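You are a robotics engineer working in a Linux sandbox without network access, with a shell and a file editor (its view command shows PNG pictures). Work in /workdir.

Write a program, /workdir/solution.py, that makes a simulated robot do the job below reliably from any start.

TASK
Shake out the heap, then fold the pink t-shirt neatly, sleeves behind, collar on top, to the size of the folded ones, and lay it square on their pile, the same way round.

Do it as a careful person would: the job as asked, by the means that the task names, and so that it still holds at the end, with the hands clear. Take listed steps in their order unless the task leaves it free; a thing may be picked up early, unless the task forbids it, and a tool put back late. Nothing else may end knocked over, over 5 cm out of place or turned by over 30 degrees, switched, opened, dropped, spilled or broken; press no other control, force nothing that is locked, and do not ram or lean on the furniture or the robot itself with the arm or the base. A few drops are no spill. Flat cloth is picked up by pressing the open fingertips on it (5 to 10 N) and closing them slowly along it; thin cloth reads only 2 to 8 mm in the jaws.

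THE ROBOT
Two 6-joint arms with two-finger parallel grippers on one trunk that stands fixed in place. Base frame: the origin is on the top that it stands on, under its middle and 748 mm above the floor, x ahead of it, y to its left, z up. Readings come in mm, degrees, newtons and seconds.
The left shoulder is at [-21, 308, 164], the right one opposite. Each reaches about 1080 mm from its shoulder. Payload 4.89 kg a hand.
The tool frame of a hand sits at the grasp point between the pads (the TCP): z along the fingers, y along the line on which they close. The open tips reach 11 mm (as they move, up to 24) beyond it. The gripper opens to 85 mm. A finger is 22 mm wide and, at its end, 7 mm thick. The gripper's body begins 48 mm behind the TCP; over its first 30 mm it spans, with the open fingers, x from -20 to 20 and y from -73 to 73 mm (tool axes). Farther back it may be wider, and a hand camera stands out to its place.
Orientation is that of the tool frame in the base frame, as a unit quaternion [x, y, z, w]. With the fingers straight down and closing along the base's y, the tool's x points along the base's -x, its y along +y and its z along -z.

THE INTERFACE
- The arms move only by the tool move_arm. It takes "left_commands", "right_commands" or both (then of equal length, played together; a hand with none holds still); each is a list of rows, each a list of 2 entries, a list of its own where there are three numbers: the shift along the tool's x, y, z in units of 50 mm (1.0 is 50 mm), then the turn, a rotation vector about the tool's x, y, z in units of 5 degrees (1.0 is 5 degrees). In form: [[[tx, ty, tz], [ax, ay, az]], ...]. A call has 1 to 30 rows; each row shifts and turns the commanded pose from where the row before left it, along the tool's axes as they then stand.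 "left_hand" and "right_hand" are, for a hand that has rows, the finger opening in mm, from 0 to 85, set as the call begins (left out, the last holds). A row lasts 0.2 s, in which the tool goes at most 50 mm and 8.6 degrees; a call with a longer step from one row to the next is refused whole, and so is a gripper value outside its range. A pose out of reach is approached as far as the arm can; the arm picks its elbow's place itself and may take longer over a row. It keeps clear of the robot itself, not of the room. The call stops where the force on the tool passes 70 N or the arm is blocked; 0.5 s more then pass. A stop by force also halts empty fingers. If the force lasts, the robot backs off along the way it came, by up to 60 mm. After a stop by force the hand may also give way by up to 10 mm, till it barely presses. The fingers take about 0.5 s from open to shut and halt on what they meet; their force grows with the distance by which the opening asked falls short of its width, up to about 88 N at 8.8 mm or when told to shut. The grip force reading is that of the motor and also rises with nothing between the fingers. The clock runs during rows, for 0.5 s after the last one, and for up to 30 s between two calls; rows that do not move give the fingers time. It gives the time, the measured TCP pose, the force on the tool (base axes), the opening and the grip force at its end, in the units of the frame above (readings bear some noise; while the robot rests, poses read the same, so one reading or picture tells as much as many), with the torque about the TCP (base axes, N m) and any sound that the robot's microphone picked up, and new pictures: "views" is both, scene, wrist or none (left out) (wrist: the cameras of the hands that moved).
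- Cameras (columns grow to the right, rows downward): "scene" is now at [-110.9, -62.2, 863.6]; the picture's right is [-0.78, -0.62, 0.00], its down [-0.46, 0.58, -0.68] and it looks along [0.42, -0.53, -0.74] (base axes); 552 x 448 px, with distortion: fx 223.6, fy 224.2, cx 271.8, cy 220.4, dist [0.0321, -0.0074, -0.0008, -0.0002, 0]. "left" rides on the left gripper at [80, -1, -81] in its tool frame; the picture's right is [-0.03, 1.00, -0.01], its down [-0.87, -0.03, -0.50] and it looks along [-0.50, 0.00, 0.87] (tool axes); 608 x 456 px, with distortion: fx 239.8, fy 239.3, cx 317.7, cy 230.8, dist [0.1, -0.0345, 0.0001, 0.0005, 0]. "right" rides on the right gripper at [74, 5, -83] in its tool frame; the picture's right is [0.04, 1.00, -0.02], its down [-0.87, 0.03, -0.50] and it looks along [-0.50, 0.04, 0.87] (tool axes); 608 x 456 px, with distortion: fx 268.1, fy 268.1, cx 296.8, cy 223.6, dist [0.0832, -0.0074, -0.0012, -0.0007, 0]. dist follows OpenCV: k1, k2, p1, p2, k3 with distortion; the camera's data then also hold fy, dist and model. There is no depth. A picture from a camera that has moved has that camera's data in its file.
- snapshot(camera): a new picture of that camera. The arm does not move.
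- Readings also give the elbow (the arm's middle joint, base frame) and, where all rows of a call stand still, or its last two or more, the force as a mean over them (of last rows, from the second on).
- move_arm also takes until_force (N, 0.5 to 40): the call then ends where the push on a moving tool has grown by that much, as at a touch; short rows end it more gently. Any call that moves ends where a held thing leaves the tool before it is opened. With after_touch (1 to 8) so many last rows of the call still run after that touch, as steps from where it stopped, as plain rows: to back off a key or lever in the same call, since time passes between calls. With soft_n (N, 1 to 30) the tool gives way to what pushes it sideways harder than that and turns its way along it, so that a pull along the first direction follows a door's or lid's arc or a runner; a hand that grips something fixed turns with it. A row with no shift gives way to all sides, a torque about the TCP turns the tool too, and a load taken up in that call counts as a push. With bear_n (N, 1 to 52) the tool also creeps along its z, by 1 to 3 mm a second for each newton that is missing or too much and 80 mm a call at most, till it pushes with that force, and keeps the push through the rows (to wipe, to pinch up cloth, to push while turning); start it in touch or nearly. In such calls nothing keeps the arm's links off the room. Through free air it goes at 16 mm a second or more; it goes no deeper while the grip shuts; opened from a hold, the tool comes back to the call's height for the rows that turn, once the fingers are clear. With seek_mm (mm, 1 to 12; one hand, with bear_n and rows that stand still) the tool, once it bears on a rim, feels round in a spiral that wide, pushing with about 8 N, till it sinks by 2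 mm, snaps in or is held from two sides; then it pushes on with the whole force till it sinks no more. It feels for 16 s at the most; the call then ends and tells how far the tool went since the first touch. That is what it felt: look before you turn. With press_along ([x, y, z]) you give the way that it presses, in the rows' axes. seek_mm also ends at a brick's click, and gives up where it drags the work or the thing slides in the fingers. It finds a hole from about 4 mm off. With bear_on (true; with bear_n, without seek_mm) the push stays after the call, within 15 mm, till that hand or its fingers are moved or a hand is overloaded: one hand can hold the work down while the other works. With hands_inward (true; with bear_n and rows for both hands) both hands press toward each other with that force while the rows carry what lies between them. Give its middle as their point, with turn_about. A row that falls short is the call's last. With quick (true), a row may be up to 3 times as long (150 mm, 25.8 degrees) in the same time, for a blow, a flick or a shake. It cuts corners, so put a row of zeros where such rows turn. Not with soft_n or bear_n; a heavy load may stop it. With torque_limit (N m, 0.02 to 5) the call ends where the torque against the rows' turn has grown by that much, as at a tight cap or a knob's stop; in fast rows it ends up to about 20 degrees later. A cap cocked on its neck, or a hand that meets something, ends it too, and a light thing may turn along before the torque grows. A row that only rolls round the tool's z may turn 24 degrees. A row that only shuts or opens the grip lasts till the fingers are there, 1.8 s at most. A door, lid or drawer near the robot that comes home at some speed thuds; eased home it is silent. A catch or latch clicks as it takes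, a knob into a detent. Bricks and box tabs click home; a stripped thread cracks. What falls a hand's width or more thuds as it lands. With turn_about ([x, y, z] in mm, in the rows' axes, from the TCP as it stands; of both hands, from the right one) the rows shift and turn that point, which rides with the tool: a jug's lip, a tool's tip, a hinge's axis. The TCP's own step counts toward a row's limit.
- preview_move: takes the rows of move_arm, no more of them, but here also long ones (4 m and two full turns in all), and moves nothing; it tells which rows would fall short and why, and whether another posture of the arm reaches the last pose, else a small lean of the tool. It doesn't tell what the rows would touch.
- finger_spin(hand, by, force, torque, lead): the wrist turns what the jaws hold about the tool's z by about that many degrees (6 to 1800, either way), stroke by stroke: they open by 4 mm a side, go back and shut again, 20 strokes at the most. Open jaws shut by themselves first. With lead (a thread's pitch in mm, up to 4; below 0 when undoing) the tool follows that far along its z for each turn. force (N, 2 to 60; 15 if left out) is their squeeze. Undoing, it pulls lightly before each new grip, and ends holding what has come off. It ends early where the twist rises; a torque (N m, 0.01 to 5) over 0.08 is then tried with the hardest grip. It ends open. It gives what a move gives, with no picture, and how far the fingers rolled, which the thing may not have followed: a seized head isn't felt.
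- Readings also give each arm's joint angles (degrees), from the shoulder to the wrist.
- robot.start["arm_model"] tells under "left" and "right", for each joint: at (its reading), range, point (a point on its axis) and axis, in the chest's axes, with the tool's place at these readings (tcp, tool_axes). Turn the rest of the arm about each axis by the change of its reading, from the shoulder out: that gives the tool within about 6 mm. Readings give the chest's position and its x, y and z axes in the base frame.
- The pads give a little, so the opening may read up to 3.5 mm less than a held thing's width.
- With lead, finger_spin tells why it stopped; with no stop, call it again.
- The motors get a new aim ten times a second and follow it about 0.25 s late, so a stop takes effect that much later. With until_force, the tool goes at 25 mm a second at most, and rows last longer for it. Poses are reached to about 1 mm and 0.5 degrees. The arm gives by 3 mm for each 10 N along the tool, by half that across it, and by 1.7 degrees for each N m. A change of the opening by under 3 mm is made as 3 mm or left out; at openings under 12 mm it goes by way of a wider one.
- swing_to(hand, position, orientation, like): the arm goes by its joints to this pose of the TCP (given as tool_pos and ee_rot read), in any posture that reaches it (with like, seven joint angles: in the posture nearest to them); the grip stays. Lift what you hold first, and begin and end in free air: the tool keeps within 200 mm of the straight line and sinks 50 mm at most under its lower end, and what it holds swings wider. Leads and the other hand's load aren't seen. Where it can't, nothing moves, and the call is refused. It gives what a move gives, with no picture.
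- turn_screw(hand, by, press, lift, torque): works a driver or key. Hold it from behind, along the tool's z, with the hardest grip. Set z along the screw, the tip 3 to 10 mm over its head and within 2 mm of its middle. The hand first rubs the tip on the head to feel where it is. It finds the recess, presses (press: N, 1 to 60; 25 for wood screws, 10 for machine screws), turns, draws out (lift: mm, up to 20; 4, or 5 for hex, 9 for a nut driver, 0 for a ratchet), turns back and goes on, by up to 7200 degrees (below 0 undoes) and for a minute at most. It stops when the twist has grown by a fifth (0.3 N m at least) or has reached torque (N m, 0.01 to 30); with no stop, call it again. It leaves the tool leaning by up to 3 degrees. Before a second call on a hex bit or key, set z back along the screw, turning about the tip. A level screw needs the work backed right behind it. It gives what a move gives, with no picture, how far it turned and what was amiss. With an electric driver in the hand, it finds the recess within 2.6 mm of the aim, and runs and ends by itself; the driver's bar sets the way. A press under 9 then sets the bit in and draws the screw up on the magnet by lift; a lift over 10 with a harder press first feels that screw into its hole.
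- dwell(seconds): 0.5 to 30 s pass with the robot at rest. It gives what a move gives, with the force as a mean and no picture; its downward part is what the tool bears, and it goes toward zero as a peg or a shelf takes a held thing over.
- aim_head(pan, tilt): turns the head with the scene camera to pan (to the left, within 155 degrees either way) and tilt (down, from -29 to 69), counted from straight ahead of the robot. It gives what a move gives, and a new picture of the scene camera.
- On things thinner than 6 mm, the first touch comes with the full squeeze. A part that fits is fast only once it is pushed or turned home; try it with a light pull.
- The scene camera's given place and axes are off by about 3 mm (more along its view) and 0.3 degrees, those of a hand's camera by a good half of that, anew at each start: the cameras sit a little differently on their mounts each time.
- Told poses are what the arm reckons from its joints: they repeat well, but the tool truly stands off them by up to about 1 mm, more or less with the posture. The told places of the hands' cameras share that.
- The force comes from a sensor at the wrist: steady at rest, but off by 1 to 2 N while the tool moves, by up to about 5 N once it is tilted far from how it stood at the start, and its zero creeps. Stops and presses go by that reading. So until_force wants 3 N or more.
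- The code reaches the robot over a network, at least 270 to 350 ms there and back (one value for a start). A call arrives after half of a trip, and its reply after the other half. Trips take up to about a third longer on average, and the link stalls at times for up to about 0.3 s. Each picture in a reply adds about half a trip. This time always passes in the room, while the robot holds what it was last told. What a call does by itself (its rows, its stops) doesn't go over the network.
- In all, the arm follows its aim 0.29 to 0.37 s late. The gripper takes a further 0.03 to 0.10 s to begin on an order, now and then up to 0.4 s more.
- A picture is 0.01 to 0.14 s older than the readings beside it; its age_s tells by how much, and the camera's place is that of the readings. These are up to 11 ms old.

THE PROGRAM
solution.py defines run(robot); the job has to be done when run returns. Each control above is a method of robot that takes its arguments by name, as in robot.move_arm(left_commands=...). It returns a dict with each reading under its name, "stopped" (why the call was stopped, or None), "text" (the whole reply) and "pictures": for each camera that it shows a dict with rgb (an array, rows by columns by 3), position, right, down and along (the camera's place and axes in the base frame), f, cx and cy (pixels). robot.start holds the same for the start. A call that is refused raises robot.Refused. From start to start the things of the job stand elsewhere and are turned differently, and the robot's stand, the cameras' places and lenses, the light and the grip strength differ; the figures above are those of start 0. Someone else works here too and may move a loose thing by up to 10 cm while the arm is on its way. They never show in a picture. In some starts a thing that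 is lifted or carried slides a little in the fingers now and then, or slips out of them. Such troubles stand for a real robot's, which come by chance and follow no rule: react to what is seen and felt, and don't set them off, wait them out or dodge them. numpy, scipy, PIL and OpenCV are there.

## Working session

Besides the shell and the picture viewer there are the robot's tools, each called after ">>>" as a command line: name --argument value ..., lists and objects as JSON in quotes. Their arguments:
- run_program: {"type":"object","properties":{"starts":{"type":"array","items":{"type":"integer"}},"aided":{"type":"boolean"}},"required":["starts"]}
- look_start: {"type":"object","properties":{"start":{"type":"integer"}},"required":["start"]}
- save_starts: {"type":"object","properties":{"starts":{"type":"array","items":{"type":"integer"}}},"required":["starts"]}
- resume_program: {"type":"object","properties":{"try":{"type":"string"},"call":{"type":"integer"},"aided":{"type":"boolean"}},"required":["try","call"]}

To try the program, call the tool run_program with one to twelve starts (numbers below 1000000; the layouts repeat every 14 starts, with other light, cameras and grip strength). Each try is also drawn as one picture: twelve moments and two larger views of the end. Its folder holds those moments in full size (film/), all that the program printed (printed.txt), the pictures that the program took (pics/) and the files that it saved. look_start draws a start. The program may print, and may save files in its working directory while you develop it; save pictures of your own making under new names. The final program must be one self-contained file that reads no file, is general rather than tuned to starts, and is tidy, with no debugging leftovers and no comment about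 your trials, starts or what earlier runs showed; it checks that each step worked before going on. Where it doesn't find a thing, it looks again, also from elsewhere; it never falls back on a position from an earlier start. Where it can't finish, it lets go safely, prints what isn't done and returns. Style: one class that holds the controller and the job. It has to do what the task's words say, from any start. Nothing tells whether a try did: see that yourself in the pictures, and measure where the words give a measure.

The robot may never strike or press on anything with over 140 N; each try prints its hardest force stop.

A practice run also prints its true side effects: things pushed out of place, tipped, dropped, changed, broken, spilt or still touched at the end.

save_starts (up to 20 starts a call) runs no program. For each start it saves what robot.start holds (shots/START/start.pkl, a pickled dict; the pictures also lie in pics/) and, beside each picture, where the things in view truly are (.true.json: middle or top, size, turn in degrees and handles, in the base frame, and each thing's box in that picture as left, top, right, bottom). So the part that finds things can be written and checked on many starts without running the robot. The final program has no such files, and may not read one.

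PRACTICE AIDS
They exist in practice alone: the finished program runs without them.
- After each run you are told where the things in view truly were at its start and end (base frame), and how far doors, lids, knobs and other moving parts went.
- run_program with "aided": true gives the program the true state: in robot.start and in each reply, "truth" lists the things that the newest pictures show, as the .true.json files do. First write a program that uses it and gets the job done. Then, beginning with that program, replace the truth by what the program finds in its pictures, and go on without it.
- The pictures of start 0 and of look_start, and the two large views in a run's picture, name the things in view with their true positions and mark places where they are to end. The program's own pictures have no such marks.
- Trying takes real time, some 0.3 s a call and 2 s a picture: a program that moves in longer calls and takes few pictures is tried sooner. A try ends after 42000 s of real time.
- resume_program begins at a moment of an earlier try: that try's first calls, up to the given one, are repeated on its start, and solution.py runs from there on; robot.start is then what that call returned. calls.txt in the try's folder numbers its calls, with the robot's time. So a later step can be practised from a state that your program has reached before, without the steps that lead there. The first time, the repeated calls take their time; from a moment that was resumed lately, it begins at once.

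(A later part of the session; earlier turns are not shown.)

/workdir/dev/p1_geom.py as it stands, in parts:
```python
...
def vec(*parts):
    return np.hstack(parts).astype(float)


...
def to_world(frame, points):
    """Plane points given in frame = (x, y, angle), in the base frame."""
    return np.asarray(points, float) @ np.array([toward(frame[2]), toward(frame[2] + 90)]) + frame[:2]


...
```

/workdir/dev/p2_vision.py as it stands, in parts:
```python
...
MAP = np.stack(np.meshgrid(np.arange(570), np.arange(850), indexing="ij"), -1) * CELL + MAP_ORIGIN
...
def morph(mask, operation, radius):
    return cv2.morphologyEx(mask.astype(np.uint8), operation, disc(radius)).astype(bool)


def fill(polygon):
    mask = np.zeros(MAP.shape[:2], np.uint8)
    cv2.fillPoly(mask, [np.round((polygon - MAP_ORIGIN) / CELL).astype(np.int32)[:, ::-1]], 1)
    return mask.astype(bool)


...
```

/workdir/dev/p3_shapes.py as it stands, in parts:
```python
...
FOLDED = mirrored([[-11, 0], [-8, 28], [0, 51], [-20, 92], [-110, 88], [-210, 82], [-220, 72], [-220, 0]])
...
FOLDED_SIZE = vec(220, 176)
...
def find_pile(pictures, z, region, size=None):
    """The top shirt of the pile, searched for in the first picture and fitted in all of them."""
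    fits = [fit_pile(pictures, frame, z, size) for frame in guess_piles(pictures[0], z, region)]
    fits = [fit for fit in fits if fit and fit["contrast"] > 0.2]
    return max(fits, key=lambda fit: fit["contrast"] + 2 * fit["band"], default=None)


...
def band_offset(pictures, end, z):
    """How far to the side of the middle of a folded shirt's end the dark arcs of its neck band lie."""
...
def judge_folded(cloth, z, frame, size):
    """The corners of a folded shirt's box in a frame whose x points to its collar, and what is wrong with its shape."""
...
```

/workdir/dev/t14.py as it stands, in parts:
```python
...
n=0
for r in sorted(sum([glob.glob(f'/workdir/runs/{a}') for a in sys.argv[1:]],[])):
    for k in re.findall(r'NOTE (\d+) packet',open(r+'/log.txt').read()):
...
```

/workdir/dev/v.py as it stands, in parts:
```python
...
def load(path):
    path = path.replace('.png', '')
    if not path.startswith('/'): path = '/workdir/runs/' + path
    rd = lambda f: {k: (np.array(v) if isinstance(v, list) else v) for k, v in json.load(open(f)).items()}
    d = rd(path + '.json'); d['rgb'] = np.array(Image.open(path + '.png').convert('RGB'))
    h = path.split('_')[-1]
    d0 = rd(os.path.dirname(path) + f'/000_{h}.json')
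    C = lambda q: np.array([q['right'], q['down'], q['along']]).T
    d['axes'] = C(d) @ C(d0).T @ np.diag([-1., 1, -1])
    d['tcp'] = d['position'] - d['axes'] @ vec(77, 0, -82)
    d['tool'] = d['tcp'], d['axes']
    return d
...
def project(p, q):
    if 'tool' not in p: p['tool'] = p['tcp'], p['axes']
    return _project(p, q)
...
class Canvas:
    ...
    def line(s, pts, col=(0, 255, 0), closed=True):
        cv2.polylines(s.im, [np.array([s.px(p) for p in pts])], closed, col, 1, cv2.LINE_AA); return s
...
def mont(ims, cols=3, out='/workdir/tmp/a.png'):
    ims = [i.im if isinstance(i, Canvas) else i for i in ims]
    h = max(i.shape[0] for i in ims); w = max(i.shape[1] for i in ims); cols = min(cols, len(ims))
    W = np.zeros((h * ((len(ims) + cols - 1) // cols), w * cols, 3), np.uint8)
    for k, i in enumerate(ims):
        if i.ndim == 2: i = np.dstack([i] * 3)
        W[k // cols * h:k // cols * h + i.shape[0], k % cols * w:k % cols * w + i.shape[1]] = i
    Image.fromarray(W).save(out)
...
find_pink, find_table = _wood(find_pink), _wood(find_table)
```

```bash
cd /workdir; sed -n 900,1260p solution.py; ls runs/026_start140 runs/026_start140/pics | tail -50; cat runs/026_start140/printed.txt
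```

```text
            if score.max() > best_score:
                best_score, best = score.max(), vec(origins[np.argmax(score), 0], angle)
        return best

    # ------------------------------------------------------------ handling cloth

    def grip_poses(self, point, outward, bite, thickness=2.0, jaw=JAW):
        """Poses above and on an edge of the cloth: one fingertip on it, bite mm in, and the other on the table."""
        spot = point + (jaw / 2 - bite) * toward(outward)
        cant = np.degrees(thickness / (jaw + 7)) * toward(outward)
        return [vec(spot, self.floor + 120, outward + 90, 0, 0),
                vec(spot, self.floor + 3 + thickness / 2, outward + 90, cant)]

    def parting(self, pose, way):
        """The poses that draw opened fingers off the cloth."""
        return [pose + vec(25 * way, 15, 0, 0, 0), pose + vec(45 * way, 115, 0, -0.5 * pose[4:])]

    def press(self, hands):
        """Let the fingertips sink until they bear on what is under them; whether they came to."""
        for _ in range(8):
            self.move({hand: [self.pose(hand)] * 3 for hand in hands}, bear_n=PRESS)
            if min(self.reading[f"{hand}_contact_force"][2] for hand in hands) > PRESS - 2.5:
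                return True
        return False

    def pinch(self, paths, cloth, jaw=JAW):
        """Pinch the cloth where the paths begin; a pinch that catches nothing is repeated."""
        self.travel({hand: path[0] for hand, path in paths.items()}, opening=OPEN, views="wrist")
        if not (cloth["confirmed"] or self.still_there(cloth)):
            raise Moved()
        spots = {hand: path[1] for hand, path in paths.items()}
        for _ in range(3):
            self.move({hand: [spot + vec(0, 0, 18, 0, 0, 0), spot] for hand, spot in spots.items()},
                      step=vec(40, 7), opening=jaw)
            self.press(spots)
            # Closing fingers grow longer, so wide ones close in two goes.
            for opening in (JAW + 4, 0) if jaw >= WIDE else (0,):
                self.move({hand: [self.pose(hand)] for hand in spots}, opening=opening, bear_n=PRESS)
            spots = {hand: spot for hand, spot in spots.items() if not self.holds(hand)}
            if not spots:
                return
            self.move({hand: [self.pose(hand) + vec(0, 0, 50, 0, 0, 0)] for hand in spots})
            self.move({hand: [self.pose(hand)] for hand in spots}, opening=jaw)
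        raise Mishap("a pinch caught no cloth")

    def carry(self, paths, first, last, **options):
        """Follow a stretch of the paths, and make sure that the cloth came along."""
        self.move({hand: path[first:last] for hand, path in paths.items()}, **options)
        if not all(self.holds(hand) for hand in paths):
            raise Mishap("the cloth slipped from the fingers")

    def let_go(self, paths):
        self.move({hand: [self.pose(hand), self.pose(hand), *path[-2:]] for hand, path in paths.items()},
                  step=25.0, opening=AJAR)

    def trail(self, cloth, grip, stops, jaw=JAW):
        """Pinch the cloth with the right hand, draw it through these places and let go."""
        self.travel({"left": LEFT_PARKED})
        path = grip + [vec(stop, grip[1][3:]) for stop in stops]
        paths = self.plan([path + self.parting(path[-1], unit((stops[-1] - stops[-2])[:2]))])
        self.pinch(paths, cloth, jaw)
        self.carry(paths, 2, -2, step=35.0)
        self.let_go(paths)
        self.shirt, self.collar = to_world(self.place, [HEM[0] / 2, 0]), None

    def runway(self):
        """Places through which a hanging shirt is laid down at full length on the free part of the table."""
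        return [vec(to_world(self.place, [x, 0]), self.floor + height)
                for x, height in ((-300, 540), (-420, 500), (-290, 330), (-50, 60), (80, 14))]

    def put_down(self):
        """Trail what the hands still hold up onto the free part of the table, and let go."""
        shut = {hand: self.pose(hand) for hand in HANDS if self.reading[f"{hand}_finger_gap"] < 15}
        held = [pose[:3] for hand, pose in shut.items() if self.holds(hand) and pose[2] > self.floor + 35]
        if held:
            anchor = np.mean(held, axis=0)
            stops = [vec(anchor[:2], 430), vec(to_world(self.place, [-380, 0]), 430),
                     vec(self.place[:2], self.floor + 30)]
            with contextlib.suppress(Mishap):
                self.move({hand: [self.ease(hand, vec(pose[:3] + stop - anchor, pose[3], 0, 0)) for stop in stops]
                           for hand, pose in shut.items()}, step=30.0)
        with contextlib.suppress(Mishap):
            self.move({hand: [self.pose(hand)] * 3 + [self.rise(hand, 150)] for hand in HANDS}, opening=JAW)

    # ------------------------------------------------------------ spreading

    def draw_out(self):
        """Pull the heap along the table by the corner that sticks out of it farthest."""
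        cloth = self.look()
        ring = cloth["outline"]
        spokes = ring - cloth["middle"]
        point, outward = edge_at(ring, np.argmax(np.linalg.norm(spokes, axis=1) + 0.3 * spokes @ toward(30)))
        above, on = self.grip_poses(point, heading(outward), 37)
        pull = to_world(self.table, vec(-230, to_frame(self.table, point)[1] + min(520, 400 - point[1]))) - on[:2]
        veer = np.clip(wrap(heading(pull) - heading(point - cloth["middle"])) - 55, 0, 20)
        outset = 156 * toward(heading(pull) - veer)
        self.trail(cloth, [above, on], on[:3] + [vec(outset, 70), vec(0.88 * pull, 70), vec(pull, 14)])
        self.shirt = on[:2] + pull - 230 * unit(pull)

    def free_edge(self, cloth):
        """The points of the cloth's outline that a hand can get at."""
        ring = cloth["outline"]
        clearance = ndimage.map_coordinates(self.clearance(), ((ring - MAP_ORIGIN) / CELL).T, order=0)
        local = to_frame(self.table, ring)
        free = (clearance > 50) & (local[:, 0] < -DOOR_ROOM) & (local[:, 1] > 30)
        free &= distance.cdist(ring, [foot[:2] for foot in ARM_FOOT.values()]).min(axis=1) > 240
        if free.sum() < 20:
            raise GiveUp("the shirt lies where the hands can't get at it")
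        return ring[free]

    def hang(self, cloth):
        """Let the shirt hang from its left end and lay it down; what hung lowest then lies farthest to the left."""
        ring, points = cloth["outline"], self.free_edge(cloth)
        for point in points[np.argsort(points @ toward(self.place[2]))][::len(points) // 4]:
            grip = self.grip_poses(point, heading(edge_at(ring, nearest(ring, point))[1]), 32)
            with contextlib.suppress(NoWay):
                return self.trail(cloth, grip, [vec(point, 250)] + self.runway())
        raise GiveUp("the shirt lies where the hands can't lift it")

    def shake_out(self, cloth, holds, place, flip, peg):
        """Lift the shirt by two places on one end, shake it, and lay it down with that end at a place."""
        mirror, yaw, liftings, layings = vec(1, -1 if flip else 1), place[2] + 90 + 180 * flip, [], []
        lopsided = (holds[0][2] + holds[1][2])[1] * mirror[1]
        slack = max(np.linalg.norm(holds[0][2] - holds[1][2]) - np.linalg.norm(holds[0][0] - holds[1][0]), 0) / 2 + 6
        for point, facing, spot in holds:
            above, on = self.grip_poses(point, facing, peg)
            liftings.append([above, on, above + vec(-60 * toward(facing), 134, 0, 0, 0)])
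            x, y = spot * mirror - [peg / 2, 0]
            y += 2 * np.sign(y)
            laying = [vec(to_world(place, [x - back, y - aside * lopsided]), self.floor + height, yaw, 0, 0)
                      for back, aside, height in ((210, 0.5, min(525 + x, 490)), (450, 0.6, 435 + x),
                                                  (360, 0.9, 358 + x), (130, 1, 53), (0, 0, 14))]
            sagging = laying[0] - vec(slack * np.sign(y) * toward(place[2] + 90), 0, 0, 0, 0)
            layings.append([sagging] + laying + self.parting(laying[-1], toward(place[2])))
        paths = self.plan(*joined(liftings, layings))
        self.pinch(paths, cloth)
        self.carry(paths, 2, -7)
        # The hands part until the edge between them is straight, and keep that distance.
        self.carry(paths, -7, -6, step=5.0, until_force=5)
        if self.reading["stopped"]:
            for hand, path in paths.items():
                path[-7:, :2] += self.pose(hand)[:2] - path[-7, :2] + 3 * unit(path[-8, :2] - path[-7, :2])
        dips = vec(1, 1, 0, 0, 1, 1, 0, 0)[:, None] * vec(0, 0, 80, 0, 0, 0)
        self.carry({hand: path[-7] - dips for hand, path in paths.items()}, 0, None, step=140.0, quick=True)
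        self.carry(paths, -6, -2, step=35.0)
        self.let_go(paths)
        self.shirt, self.collar = to_world(place, [HEM[0] / 2, 0]), place

    def shake_by_tips(self, cloth):
        holds = far_holds(cloth["outline"], self.free_edge(cloth), self.place[2])
        if np.linalg.norm(holds[0][0] - holds[1][0]) < 250:
            raise NoWay("the shirt is too bunched up for two hands")
        self.shake_out(cloth, holds, self.place, False, peg=20)
        self.collar = None

    def shake_by_hem(self, cloth, neck, face_up):
        """Shake the shirt by its hem; it is turned over if that is needed and the arms can swing so far."""
        swing = abs(wrap(self.place[2] + 180 * face_up - neck[2]))
        foot = vec(to_world(self.place, [HEM[0], 0]), self.place[2] + 180)
        self.shake_out(cloth, hem_holds(cloth["outline"], neck), foot, face_up != (swing > 120), peg=22)
        self.collar = self.place

    def shake_by_shoulders(self, cloth, neck, face_up, wide):
        """Shake the shirt by its shoulders and lay it on its face."""
        holds = shoulder_holds(cloth["outline"], neck, *((128, -25) if wide else (95, 0)))
        self.shake_out(cloth, holds, self.place, face_up, peg=17)

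    def find_neck(self, ring):
        """The frame of the shirt's neck, if its outline shows it."""
        misfit, frame = find_sleeve(ring)
        if misfit > 4.5 and self.collar is not None and np.ptp(to_frame(self.collar, ring)[:, 0]) > 375:
            misfit, frame = find_collar(ring, self.collar)
        return frame if misfit <= 4.5 else None

    def spread(self):
        """Shake the shirt out until it lies flat on its face: by the shoulders, and if need be by the hem."""
        openers = itertools.cycle([self.hang] * 2 + [self.shake_by_tips] * 2)
        lays = 0  # how often in a row it has been laid down by a known end
        for _ in range(40):
            cloth = self.look()
            ring, face_up = cloth["outline"], cloth["face up"]
            try:
                if 0 < lays < 9 and cloth["area"] > 100000 and not face_up:
                    self.collar, body, sleeves = judge_spread(ring, self.collar[2])
                    flat = body < 2 + 2 * lays
                    astray = np.linalg.norm(to_world(self.collar, SPREAD) - to_world(self.place, SPREAD), axis=1).max()
                    if flat and sleeves < 9 * lays and astray < 65:
                        return
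                    if flat or lays % 3:
                        self.shake_by_shoulders(cloth, self.collar, False, wide=True)
                    else:
                        self.shake_by_hem(cloth, self.collar, False)
                elif lays < 5 and (neck := self.find_neck(ring)) is not None:
                    laid = self.collar is not None and abs(wrap(neck[2] - self.place[2])) < 90
                    self.shake_by_shoulders(cloth, neck, face_up or not laid, wide=False)
                elif not lays and (neck := find_hem(ring)) is not None:
                    self.shake_by_hem(cloth, neck, face_up)
                else:
                    next(openers)(cloth)
            except NoWay:
                self.hang(cloth)
            lays = 0 if self.collar is None else lays + 1
        raise GiveUp("the shirt would not lie flat")

    # ------------------------------------------------------------ folding

    def fold(self, cloth, grips, line, inward, height, lean, thickness=2.0):
        """Carry two places on the cloth's edge, each with its bite, over a line given by a point and the way across."""
        paths, jaw = [], max(JAW, grips[0][1] + 6)
        for point, bite in grips:
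            cramped = max(to_frame(self.table, point + (bite - jaw / 2) * inward)[0] + DOOR_ROOM, 0)
            above, on = self.grip_poses(point - cramped * toward(self.table[2]), heading(-inward), bite, thickness, jaw)
            arm = (line - on[:2]) @ inward
            arc = ((0.34, 0.45 * arm, 0.2), (0.9, 0.75 * arm, 0.5), (1.6, 0.45 * arm, 0.85), (2, 0, 1))
            path = [above, on] + [vec(on[:4] + vec(share * arm * inward, max(rise, height), 0), tilt * lean * inward)
                                  for share, rise, tilt in arc]
            paths.append(path + self.parting(path[-1], inward))
        paths = self.plan(paths)
        self.pinch(paths, cloth, jaw)
        self.carry(paths, 2, -2, step=30.0)
        self.let_go(paths)

    def fold_side(self, side):
        """Fold one side in, with its sleeve: first the left one as the shirt lies, then the right."""
        cloth, angle = self.look(), self.collar[2]
        width, stations = self.pile_size()[1], np.arange(50, 200, 10)
        frame = settle(cloth["outline"], angle, stations, turn=False)
        local = to_frame(frame, cloth["outline"]) * [1, side]
        # The middle of the strip that is to be: as the sides would have it, and as the collar would.
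        middles = [0 if side > 0 else np.median(sides_at(local, stations)[1]) + width / 2]
        misfit, collar = find_collar(cloth["outline"], self.collar)
        if misfit < 4:
            middles.append(side * to_frame(frame, collar[:2])[1])
        # Pinching draws the shirt toward the hands, and the line with it.
        line = np.mean(middles) + width / 2 + 8
        x, sleeve = local[np.argmax(local @ [-1, 1]), 0] + 27, local[local[:, 0] > 300]
        grips = [(sleeve[np.argmax(sleeve[:, 1])], 32), (vec(x, sides_at(local, [x + 8])[0]), 22)]
        self.fold(cloth, [(to_world(frame, point * [1, side]), bite) for point, bite in grips],
                  to_world(frame, [0, side * line]), -side * toward(angle + 90), height=16, lean=40)
        edge = sides_at(to_frame(frame, self.look()["outline"]) * [1, side], np.arange(20, 390, 60))
        if np.ptp(edge[0]) > 24 or abs(np.median(edge[0]) - line) > 25:
            raise Mishap("a side did not fold in straight")

    def fold_in_half(self):
        """Lay the collar end over onto the hem."""
        cloth = self.look()
        ring = cloth["outline"]
        frame = settle(ring, self.collar[2], np.arange(40, 380, 10))
        grips = [(ring[nearest(ring, to_world(frame, [-HEM[0] - 10, y]))], 36) for y in (HALF_SPAN, -HALF_SPAN)]
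        length = np.mean([to_frame(frame, point)[0] for point, _ in grips])
        # The line lies a little toward the collar, so that the shoulders end flush with the hem.
        line = to_world(frame, [length / 2 + 6, 0])
        self.fold(cloth, grips, line, -toward(frame[2]), height=24, lean=30, thickness=4.5)
        self.collar, self.shirt = vec(frame[:2], wrap(frame[2] + 180)), to_world(frame, [length / 4, 0])
        self.check_packet()

    def check_packet(self):
        """Make sure that the shirt lies neatly folded on the table; gives it and the frame at its closed end."""
        cloth = self.look(12)
        packet = settle(hull(cloth["outline"]), self.collar[2], np.arange(30, 170, 10))
        _, fault = judge_folded(cloth, self.floor + 24, packet, self.pile_size() + [0, 8])
        if fault:
            raise Mishap(f"the folded shirt was {fault}")
        return cloth, packet

    def stack(self):
        """Lift the folded shirt by the corners of its open end and drape it on the pile, closed end first."""
        self.measure_pile()
        (cloth, packet), pile = self.check_packet(), self.pile["frame"]
        local, liftings, layings = to_frame(packet, hull(cloth["outline"])), [], []
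        start, bite = 1 - (self.pile_size()[0] + local[:, 0].max()) / 2, WIDE - 6
        for y in (HALF_SPAN, -HALF_SPAN):
            length = local[np.abs(local[:, 1] - y) < 10, 0].max()
            hang = length - 0.75 * bite
            above, on = self.grip_poses(to_world(packet, [length, y]), packet[2], bite, thickness=16, jaw=WIDE)
            liftings.append([above, on] + [vec(to_world(packet, [share * hang + 15, y]), on[2] + rise, on[3], 0, 0)
                                           for share, rise in ((0.7, 0.6 * hang), (0.3, hang + 100))])
            # The drape ends high enough for the opening fingers to stay clear of the shirt below.
            drape = [vec(to_world(pile, [start + hang * s * (1.3 - 0.3 * s), y - 5]),
                         self.pile["z"] + 16 + 9 * s + hang * (1 - s) * (1 + 0.3 * s),
                         on[3] + pile[2] - packet[2], 25 * s * toward(pile[2])) for s in np.linspace(0, 1, 8)]
            layings.append([drape[0] + vec(0, 0, 55, 0, 0, 0), *drape, *self.parting(drape[-1], toward(pile[2]))])
        paths = self.plan(*joined(liftings, layings))
        self.pinch(paths, cloth, WIDE)
        if self.setbacks < 3 and min(self.reading[f"{hand}_finger_gap"] for hand in HANDS) < 4.5:
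            raise Mishap("a pinch did not catch all the layers")
        self.carry(paths, 2, 4, step=30.0)
        self.carry(paths, 4, -10, step=25.0)
        self.carry(paths, -10, -6, step=20.0)
        self.carry(paths, -6, -2, step=20.0)
        self.let_go(paths)

    def pat(self):
        """Pat the shirt smooth with the open fingers, wherever the arm has room for it."""
        self.travel({"left": vec(350, 250, 430, -90, 0, 0), "right": vec(350, -50, 430, 90, 0, 0)})
        self.travel({"left": LEFT_PARKED, "right": vec(350, -50, 300, 0, 0, 0)}, opening=OPEN)
        yaw, up = (self.pile["frame"][2] + 45) % 90 - 45, vec(0, 0, 55, 0, 0, 0)
        frame = vec(to_world(self.pile["frame"], [-120, 0]), yaw)
        pats = [vec(to_world(frame, spot), self.pile["z"] + 16, yaw, 25 * toward(yaw))
                for spot in itertools.product((-52, 0, 52), (-20, 20))]
        path = [pose for on in pats if self.strain("right", on)[0] == 0 for pose in (on + up, on, on, on + up)]
        if path:
            self.travel({"right": path[0] + up})
            with contextlib.suppress(Mishap):
                self.move({"right": path}, step=22.0)

    def inspect(self):
        """Make sure that the shirt lies neatly on the pile; the hands end clear of it."""
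        cloth, goal = self.pink_on_pile(), self.pile_box()
        if cloth is None:
            raise Mishap("the shirt did not stay on the pile")
        box, fault = judge_folded(cloth, self.pile["z"] + 36, self.pile["frame"], goal[1] - goal[0])
        if fault or np.abs(box - goal).max() > 22:
            raise Mishap(f"on the pile, the shirt was {fault or 'out of line'}")

    def clear_pile(self):
        """Lift the pink shirt off the pile again, by a shallow pinch where it covers the pile well."""
        cloth = self.pink_on_pile()
        if cloth is None:
            return
        covered = MAP[morph(cloth["mask"] & self.pile_mask(), cv2.MORPH_ERODE, 28)]
        if len(covered) == 0:
            return
        on = vec(covered[nearest(covered, self.shirt)], self.pile["z"] + 30, 90, 0, 0)
        stops = [on[:3] + [60, 0, 190]] + self.runway()
        self.trail(dict(cloth, confirmed=True), [on + vec(0, 0, 90, 0, 0, 0), on], stops, AJAR)

    # ------------------------------------------------------------ the whole job

    def work(self):
        steps = [("drawn out", self.draw_out), ("shaken out", self.spread),
                 ("folded on one side", lambda: self.fold_side(1)), ("folded on the other", lambda: self.fold_side(-1)),
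                 ("folded in half", self.fold_in_half), ("laid on the pile", self.stack), ("patted smooth", self.pat),
                 ("found to lie square on the pile", self.inspect)]
        done = moves = 0
        try:
            self.survey()
            while done < len(steps):
                try:
                    steps[done][1]()
                    done += 1
                except Moved:
                    moves += 1
                    if moves > 12:
                        raise GiveUp("the shirt keeps being moved") from None
                except (Mishap, ValueError) as mishap:  # ValueError: the outline lacks a part that the step needs
                    self.setbacks += 1
                    if self.setbacks > 5:
                        raise GiveUp(mishap) from None
                    self.put_down()
                    if steps[done][1] in (self.stack, self.pat, self.inspect):
                        self.clear_pile()
                    done = 1
        except (Mishap, GiveUp, ValueError) as reason:
            self.put_down()
            print(f"Not done ({reason}). The pink t-shirt is not: " + ", ".join(name for name, _ in steps[done:]) + ".")


def run(robot):
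    ShirtFolder(robot).work()
041_right.json
041_right.png
043_left.json
043_left.png
043_right.json
043_right.png
057_left.json
057_left.png
057_right.json
057_right.png
058_left.json
058_left.png
058_right.json
058_right.png
067_left.json
067_left.png
067_right.json
067_right.png
069_left.json
069_left.png
069_right.json
069_right.png
078_left.json
078_left.png
078_right.json
078_right.png
080_left.json
080_left.png
080_right.json
080_right.png
088_left.json
088_left.png
088_right.json
088_right.png
090_right.json
090_right.png
092_right.json
092_right.png
093_left.json
093_left.png
093_right.json
093_right.png
094_left.json
094_left.png
094_right.json
094_right.png
115_right.json
115_right.png
116_right.json
116_right.png
```

```bash
cd /workdir/dev; cat > ff.py <<'EOF'
"""finals of tidy-build runs: refit the pile from the pictures before stacking, measure the last pictures"""
from v import *
ims=[]; mm=float(os.environ.get('MM',0.8))
for r in sorted(sum([glob.glob(f'/workdir/runs/{a}') for a in sys.argv[1:]],[])):
    R=sorted(glob.glob(r+'/pics/*_right.png')); L={os.path.basename(f)[:3] for f in glob.glob(r+'/pics/*_left.png')}
    solo=[f for f in R if os.path.basename(f)[:3] not in L]
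    pics=[load(f) for f in solo]
    # pile views: leaning camera, high
    hi=[p for p in pics if p['position'][2]>280]
    before,after=hi[-4:-2],hi[-2:]
    region=np.ones(MAP.shape[:2],bool)&(MAP[...,0]>-150)&(MAP[...,0]<450)&(MAP[...,1]>-150)&(MAP[...,1]<450)
    p=find_pile(before,24,region)
    mask=fill(to_world(p['frame'],FOLDED*p['size']))
    cloth=find_pink(after,p['z']+22,morph(mask,cv2.MORPH_DILATE,60))
    Ln,w=p['size']*FOLDED_SIZE+[5,10]; goal=np.array([[-Ln,-w/2],[0,w/2]])
    box,fault=judge_folded(cloth,p['z']+36,p['frame'],goal[1]-goal[0])
    end=vec(to_world(p['frame'],[box[1,0],box[:,1].mean()]),p['frame'][2])
    print(r[14:],'pile',p['frame'],'z %.0f'%p['z'],'size',goal[1]-goal[0],'pink',box[1]-box[0],'edges',(box-goal).ravel(),'collar',band_offset(after,end,p['z']+36),fault)
    q=after[int(os.environ.get('K',0))]
    X,Y=np.meshgrid(np.arange(30,-250,-mm),np.arange(128,-128,-mm),indexing='ij'); W=to_world(p['frame'],np.dstack([X,Y]))
    u,v,_=project(q,np.dstack([W,np.full(X.shape,p['z']+28)])); im=cv2.remap(q['rgb'],u,v,cv2.INTER_CUBIC)
    px=lambda x,y:(int((128-y)/mm),int((30-x)/mm))
    cv2.rectangle(im,px(0,w/2),px(-Ln,-w/2),(0,255,0)); cv2.line(im,px(30,0),px(10,0),(0,255,0)); cv2.putText(im,r[14:],(4,14),0,.45,(255,255,255)); ims.append(im)
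mont(ims,int(os.environ.get('COLS',4)))
EOF
python3 ff.py '026_*'
```

```text
026_start140 pile [206.5 168.   -9.8] z 24 size [219.3 185. ] pink [215.5 179.9] edges [-4.1 -0.3 -7.8 -5.4] collar -6 
026_start141 pile [199.9 226.8   2.2] z 28 size [215.3 183.5] pink [212.5 172. ] edges [ 3.9  4.7  1.2 -6.8] collar 8 
026_start142 pile [214.8 266.4  39.6] z 27 size [216.5 184.7] pink [219.6 178.9] edges [ 4.9 -0.5  8.1 -6.3] collar 4 
026_start143 pile [276.4 110.9 -28.2] z 25 size [218.5 185.2] pink [215.1 178.3] edges [ 4.5  0.6  1.1 -6.3] collar 10 
026_start145 pile [203.5 256.5  42.2] z 32 size [220.3 186.8] pink [211.1 191.5] edges [10.6 -2.3  1.4  2.4] collar -12 
026_start146 pile [303.7  34.3  -1.8] z 25 size [217.2 184.9] pink [222.5 188.6] edges [ -3.6 -11.4   1.7  -7.8] collar 0 
026_start147 pile [206.2 222.6   4.8] z 27 size [217.7 185.9] pink [217.4 185.8] edges [-0.9 -0.1 -1.2 -0.1] collar 8 
026_start148 pile [177.2 196.1  84.2] z 27 size [220.6 187.2] pink [228.5 193. ] edges [-4.7 -3.3  3.2  2.5] collar 4 
026_start149 pile [219.7 216.2   2.5] z 26 size [216.5 184.6] pink [220.2 180.8] edges [-1.7 -1.   2.  -4.8] collar 6 
026_start150 pile [208.8 186.7   8.3] z 32 size [218.8 187.2] pink [219.2 183.1] edges [ 4.4  0.7  4.8 -3.3] collar -8 
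026_start151 pile [117.7 192.5   4.3] z 31 size [217.8 185.2] pink [224.4 181.2] edges [-6.7  0.9 -0.1 -3.1] collar 0 
026_start153 pile [280.6 262.3  33.7] z 29 size [217.7 186.1] pink [226.3 173. ] edges [ -5.8   1.9   2.7 -11.2] collar -2 
```

View /workdir/tmp/a.png

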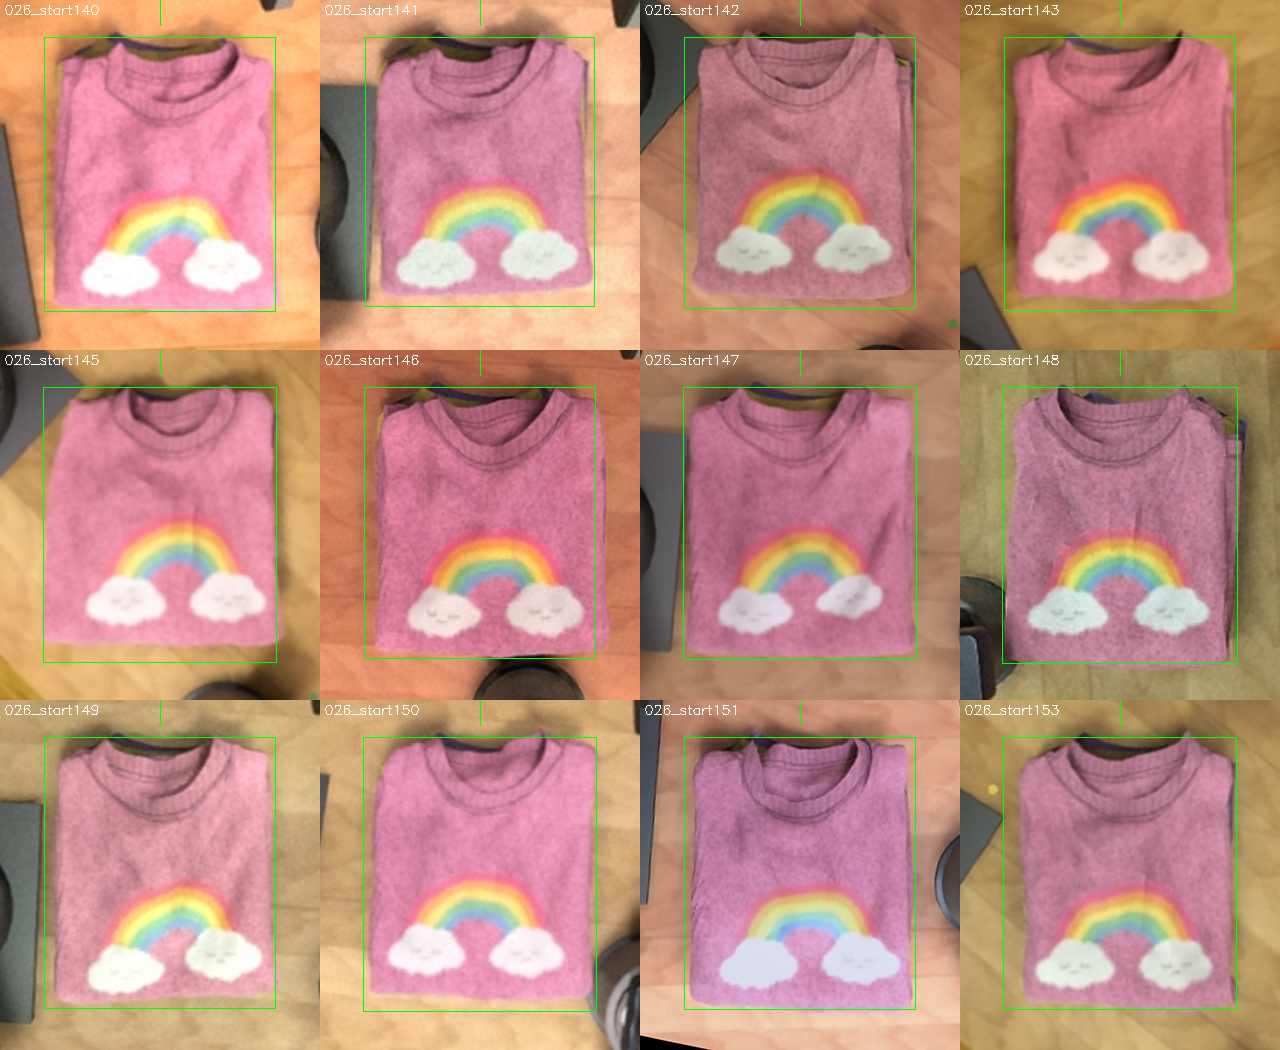

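>>> run_program --starts '[158,166,172,180,155,156,159,160,162,164,165,167]'

```text
start 158: the program ran to its end; ended at 357 s after 98 calls; force stops 0; side effects: none; picture: runs/027_start158/film.png
truly, at the start (base frame, mm): pink t-shirt middle [305.0, -340.0, 32.0], its own corners (two of the hem, then the upper outer ends) [[322.0, -417.0, 1.0], [302.0, -347.0, 1.0], [394.0, -274.0, 1.0], [238.0, -407.0, 1.0]], the middle of its top edge [313.0, -253.0, 5.0], 21% lying open
truly, at the end (base frame, mm): pink t-shirt middle [96.0, 215.0, 52.0], its own corners (two of the hem, then the upper outer ends) [[178.0, 235.0, 52.0], [183.0, 173.0, 56.0], [121.0, 249.0, 54.0], [91.0, 238.0, 45.0]], the middle of its top edge [197.0, 195.0, 42.0], 27% lying open; folded yellow t-shirt middle [101.0, 213.0, 29.0]; folded purple t-shirt middle [106.0, 207.0, 10.0]

start 166: the program ran to its end; ended at 377 s after 107 calls; force stops 0; side effects: none; picture: runs/027_start166/film.png
truly, at the start (base frame, mm): pink t-shirt middle [273.0, -410.0, 22.0], its own corners (two of the hem, then the upper outer ends) [[268.0, -489.0, -8.0], [269.0, -417.0, -8.0], [377.0, -373.0, -8.0], [190.0, -455.0, -8.0]], the middle of its top edge [306.0, -330.0, -4.0], 21% lying open
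truly, at the end (base frame, mm): pink t-shirt middle [36.0, 178.0, 44.0], its own corners (two of the hem, then the upper outer ends) [[132.0, 171.0, 47.0], [128.0, 143.0, 40.0], [25.0, 134.0, 39.0], [9.0, 229.0, 39.0]], the middle of its top edge [135.0, 151.0, 38.0], 24% lying open; folded yellow t-shirt middle [44.0, 178.0, 20.0]; folded purple t-shirt middle [49.0, 172.0, 0.0]

start 172: the program ran to its end; ended at 345 s after 98 calls; force stops 0; side effects: none; picture: runs/027_start172/film.png
truly, at the start (base frame, mm): pink t-shirt middle [305.0, -340.0, 32.0], its own corners (two of the hem, then the upper outer ends) [[322.0, -417.0, 1.0], [302.0, -347.0, 1.0], [394.0, -274.0, 1.0], [238.0, -407.0, 1.0]], the middle of its top edge [313.0, -253.0, 5.0], 21% lying open
truly, at the end (base frame, mm): pink t-shirt middle [96.0, 211.0, 54.0], its own corners (two of the hem, then the upper outer ends) [[210.0, 227.0, 56.0], [204.0, 177.0, 63.0], [84.0, 218.0, 56.0], [83.0, 202.0, 46.0]], the middle of its top edge [182.0, 200.0, 59.0], 25% lying open; folded yellow t-shirt middle [101.0, 213.0, 29.0]; folded purple t-shirt middle [106.0, 207.0, 10.0]

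start 180: the program ran to its end; ended at 307 s after 89 calls; force stops 0; side effects: none; picture: runs/027_start180/film.png
truly, at the start (base frame, mm): pink t-shirt middle [273.0, -410.0, 22.0], its own corners (two of the hem, then the upper outer ends) [[268.0, -489.0, -8.0], [269.0, -417.0, -8.0], [377.0, -373.0, -8.0], [190.0, -455.0, -8.0]], the middle of its top edge [306.0, -330.0, -4.0], 21% lying open
truly, at the end (base frame, mm): pink t-shirt middle [30.0, 179.0, 44.0], its own corners (two of the hem, then the upper outer ends) [[141.0, 196.0, 50.0], [133.0, 126.0, 45.0], [48.0, 220.0, 50.0], [-8.0, 222.0, 38.0]], the middle of its top edge [130.0, 167.0, 47.0], 26% lying open; folded yellow t-shirt middle [44.0, 178.0, 20.0]; folded purple t-shirt middle [49.0, 172.0, 0.0]

start 155: the program ran to its end; ended at 14 s after 4 calls; force stops 0; side effects: none; picture: runs/027_start155/film.png
truly, at the start (base frame, mm): pink t-shirt middle [371.0, -324.0, 28.0], its own corners (two of the hem, then the upper outer ends) [[369.0, -403.0, -2.0], [366.0, -330.0, -2.0], [473.0, -282.0, -3.0], [289.0, -372.0, -3.0]], the middle of its top edge [400.0, -242.0, 1.0], 21% lying open
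truly, at the end (base frame, mm): pink t-shirt middle [371.0, -324.0, 28.0], its own corners (two of the hem, then the upper outer ends) [[369.0, -403.0, -2.0], [366.0, -330.0, -2.0], [473.0, -282.0, -3.0], [289.0, -372.0, -3.0]], the middle of its top edge [400.0, -242.0, 1.0], 21% lying open
Not done (the pink heap and the pile were not both found). The pink t-shirt is not: drawn out, shaken out, folded on one side, folded on the other, folded in half, laid on the pile, patted smooth, found to lie square on the pile.

start 156: the program ran to its end; ended at 388 s after 107 calls; force stops 0; side effects: none; picture: runs/027_start156/film.png
truly, at the start (base frame, mm): pink t-shirt middle [406.0, -269.0, 28.0], its own corners (two of the hem, then the upper outer ends) [[429.0, -345.0, -2.0], [404.0, -276.0, -2.0], [491.0, -198.0, -3.0], [344.0, -340.0, -3.0]], the middle of its top edge [409.0, -182.0, 1.0], 21% lying open
truly, at the end (base frame, mm): pink t-shirt middle [128.0, 205.0, 49.0], its own corners (two of the hem, then the upper outer ends) [[191.0, 288.0, 51.0], [232.0, 213.0, 52.0], [144.0, 172.0, 45.0], [82.0, 237.0, 44.0]], the middle of its top edge [208.0, 256.0, 48.0], 25% lying open; folded yellow t-shirt middle [135.0, 198.0, 25.0]; folded purple t-shirt middle [143.0, 198.0, 6.0]

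start 159: the program ran to its end; ended at 416 s after 115 calls; force stops 0; side effects: none; picture: runs/027_start159/film.png
truly, at the start (base frame, mm): pink t-shirt middle [375.0, -337.0, 30.0], its own corners (two of the hem, then the upper outer ends) [[378.0, -416.0, -1.0], [372.0, -344.0, -1.0], [475.0, -290.0, -1.0], [297.0, -390.0, -1.0]], the middle of its top edge [400.0, -254.0, 3.0], 21% lying open
truly, at the end (base frame, mm): pink t-shirt middle [123.0, 184.0, 50.0], its own corners (two of the hem, then the upper outer ends) [[179.0, 274.0, 51.0], [204.0, 230.0, 48.0], [136.0, 225.0, 55.0], [106.0, 194.0, 43.0]], the middle of its top edge [191.0, 258.0, 46.0], 26% lying open; folded yellow t-shirt middle [126.0, 185.0, 27.0]; folded purple t-shirt middle [135.0, 184.0, 8.0]

start 160: the program ran to its end; ended at 308 s after 88 calls; force stops 0; side effects: none; picture: runs/027_start160/film.png
truly, at the start (base frame, mm): pink t-shirt middle [345.0, -441.0, 24.0], its own corners (two of the hem, then the upper outer ends) [[362.0, -518.0, -6.0], [343.0, -448.0, -6.0], [436.0, -377.0, -7.0], [278.0, -506.0, -7.0]], the middle of its top edge [355.0, -355.0, -3.0], 21% lying open; folded yellow t-shirt middle [197.0, 39.0, 22.0]; folded purple t-shirt middle [203.0, 33.0, 2.0]
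truly, at the end (base frame, mm): pink t-shirt middle [182.0, 35.0, 47.0], its own corners (two of the hem, then the upper outer ends) [[288.0, 72.0, 47.0], [285.0, 9.0, 43.0], [204.0, 62.0, 41.0], [111.0, 47.0, 46.0]], the middle of its top edge [291.0, 50.0, 45.0], 26% lying open; folded yellow t-shirt middle [197.0, 39.0, 21.0]; folded purple t-shirt middle [203.0, 33.0, 2.0]

start 162: the program ran to its end; ended at 956 s after 258 calls; force stops 0; side effects: none; picture: runs/027_start162/film.png
truly, at the start (base frame, mm): pink t-shirt middle [303.0, -522.0, 27.0], its own corners (two of the hem, then the upper outer ends) [[319.0, -599.0, -4.0], [301.0, -529.0, -4.0], [394.0, -459.0, -4.0], [235.0, -587.0, -4.0]], the middle of its top edge [314.0, -435.0, 0.0], 20% lying open; folded yellow t-shirt middle [171.0, 92.0, 25.0]; folded purple t-shirt middle [177.0, 98.0, 5.0]
truly, at the end (base frame, mm): pink t-shirt middle [178.0, 77.0, 49.0], its own corners (two of the hem, then the upper outer ends) [[169.0, 180.0, 51.0], [197.0, 168.0, 49.0], [167.0, 49.0, 54.0], [192.0, 74.0, 48.0]], the middle of its top edge [170.0, 177.0, 64.0], 25% lying open; folded yellow t-shirt middle [171.0, 92.0, 24.0]; folded purple t-shirt middle [177.0, 98.0, 4.0]

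start 164: the program ran to its end; ended at 421 s after 118 calls; force stops 0; side effects: none; picture: runs/027_start164/film.png
truly, at the start (base frame, mm): pink t-shirt middle [310.0, -321.0, 30.0], its own corners (two of the hem, then the upper outer ends) [[309.0, -400.0, 0.0], [306.0, -328.0, 0.0], [413.0, -279.0, 0.0], [230.0, -370.0, 0.0]], the middle of its top edge [339.0, -239.0, 4.0], 20% lying open
truly, at the end (base frame, mm): pink t-shirt middle [99.0, 166.0, 52.0], its own corners (two of the hem, then the upper outer ends) [[194.0, 210.0, 45.0], [201.0, 165.0, 41.0], [95.0, 155.0, 54.0], [71.0, 182.0, 46.0]], the middle of its top edge [187.0, 192.0, 55.0], 25% lying open; folded yellow t-shirt middle [102.0, 169.0, 28.0]; folded purple t-shirt middle [109.0, 164.0, 8.0]
truly, parts that move: dressing up chest lid turns from 0 (shut) to 88 (open) degrees: 15.6 at the start, 15.6 to 15.6 on the way, 15.6 at the end

start 165: the program ran to its end; ended at 362 s after 97 calls; force stops 0; side effects: none; picture: runs/027_start165/film.png
truly, at the start (base frame, mm): pink t-shirt middle [305.0, -324.0, 28.0], its own corners (two of the hem, then the upper outer ends) [[330.0, -399.0, -2.0], [303.0, -331.0, -2.0], [387.0, -250.0, -2.0], [245.0, -397.0, -2.0]], the middle of its top edge [305.0, -237.0, 2.0], 21% lying open
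truly, at the end (base frame, mm): pink t-shirt middle [2.0, 181.0, 50.0], its own corners (two of the hem, then the upper outer ends) [[98.0, 218.0, 52.0], [88.0, 167.0, 49.0], [19.0, 227.0, 55.0], [-7.0, 210.0, 46.0]], the middle of its top edge [101.0, 203.0, 47.0], 26% lying open; folded yellow t-shirt middle [10.0, 183.0, 26.0]; folded purple t-shirt middle [17.0, 178.0, 6.0]

start 167: the program ran to its end; ended at 293 s after 85 calls; force stops 0; side effects: none; picture: runs/027_start167/film.png
truly, at the start (base frame, mm): pink t-shirt middle [283.0, -414.0, 28.0], its own corners (two of the hem, then the upper outer ends) [[312.0, -488.0, -2.0], [282.0, -421.0, -2.0], [361.0, -336.0, -2.0], [227.0, -490.0, -2.0]], the middle of its top edge [278.0, -327.0, 2.0], 21% lying open; folded yellow t-shirt middle [192.0, 204.0, 26.0]; folded purple t-shirt middle [200.0, 203.0, 6.0]
truly, at the end (base frame, mm): pink t-shirt middle [189.0, 197.0, 49.0], its own corners (two of the hem, then the upper outer ends) [[258.0, 272.0, 45.0], [280.0, 227.0, 48.0], [174.0, 244.0, 58.0], [161.0, 215.0, 44.0]], the middle of its top edge [276.0, 256.0, 42.0], 26% lying open; folded yellow t-shirt middle [192.0, 204.0, 26.0]; folded purple t-shirt middle [200.0, 203.0, 6.0]
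```

```bash
cd /workdir/dev; ls ../runs/027_start155/pics; cat ../runs/027_start155/calls.txt | cut -c1-200; python3 - <<'EOF'
from v import *
fs=sorted(glob.glob('/workdir/runs/027_start155/pics/*.png'))
mont([np.array(Image.open(f).convert('RGB')) for f in fs],3)
print(fs)
EOF
```

```text
000_left.json
000_left.png
000_right.json
000_right.png
000_scene.json
000_scene.png
001_left.json
001_left.png
001_right.json
001_right.png
002_left.json
002_left.png
002_right.json
002_right.png
004_left.json
004_left.png
004_right.json
004_right.png
1 2.6 s move_arm
2 6.2 s move_arm
3 10.5 s move_arm
4 13.7 s move_arm
['/workdir/runs/027_start155/pics/000_left.png', '/workdir/runs/027_start155/pics/000_right.png', '/workdir/runs/027_start155/pics/000_scene.png', '/workdir/runs/027_start155/pics/001_left.png', '/workdir/runs/027_start155/pics/001_right.png', '/workdir/runs/027_start155/pics/002_left.png', '/workdir/runs/027_start155/pics/002_right.png', '/workdir/runs/027_start155/pics/004_left.png', '/workdir/runs/027_start155/pics/004_right.png']
```

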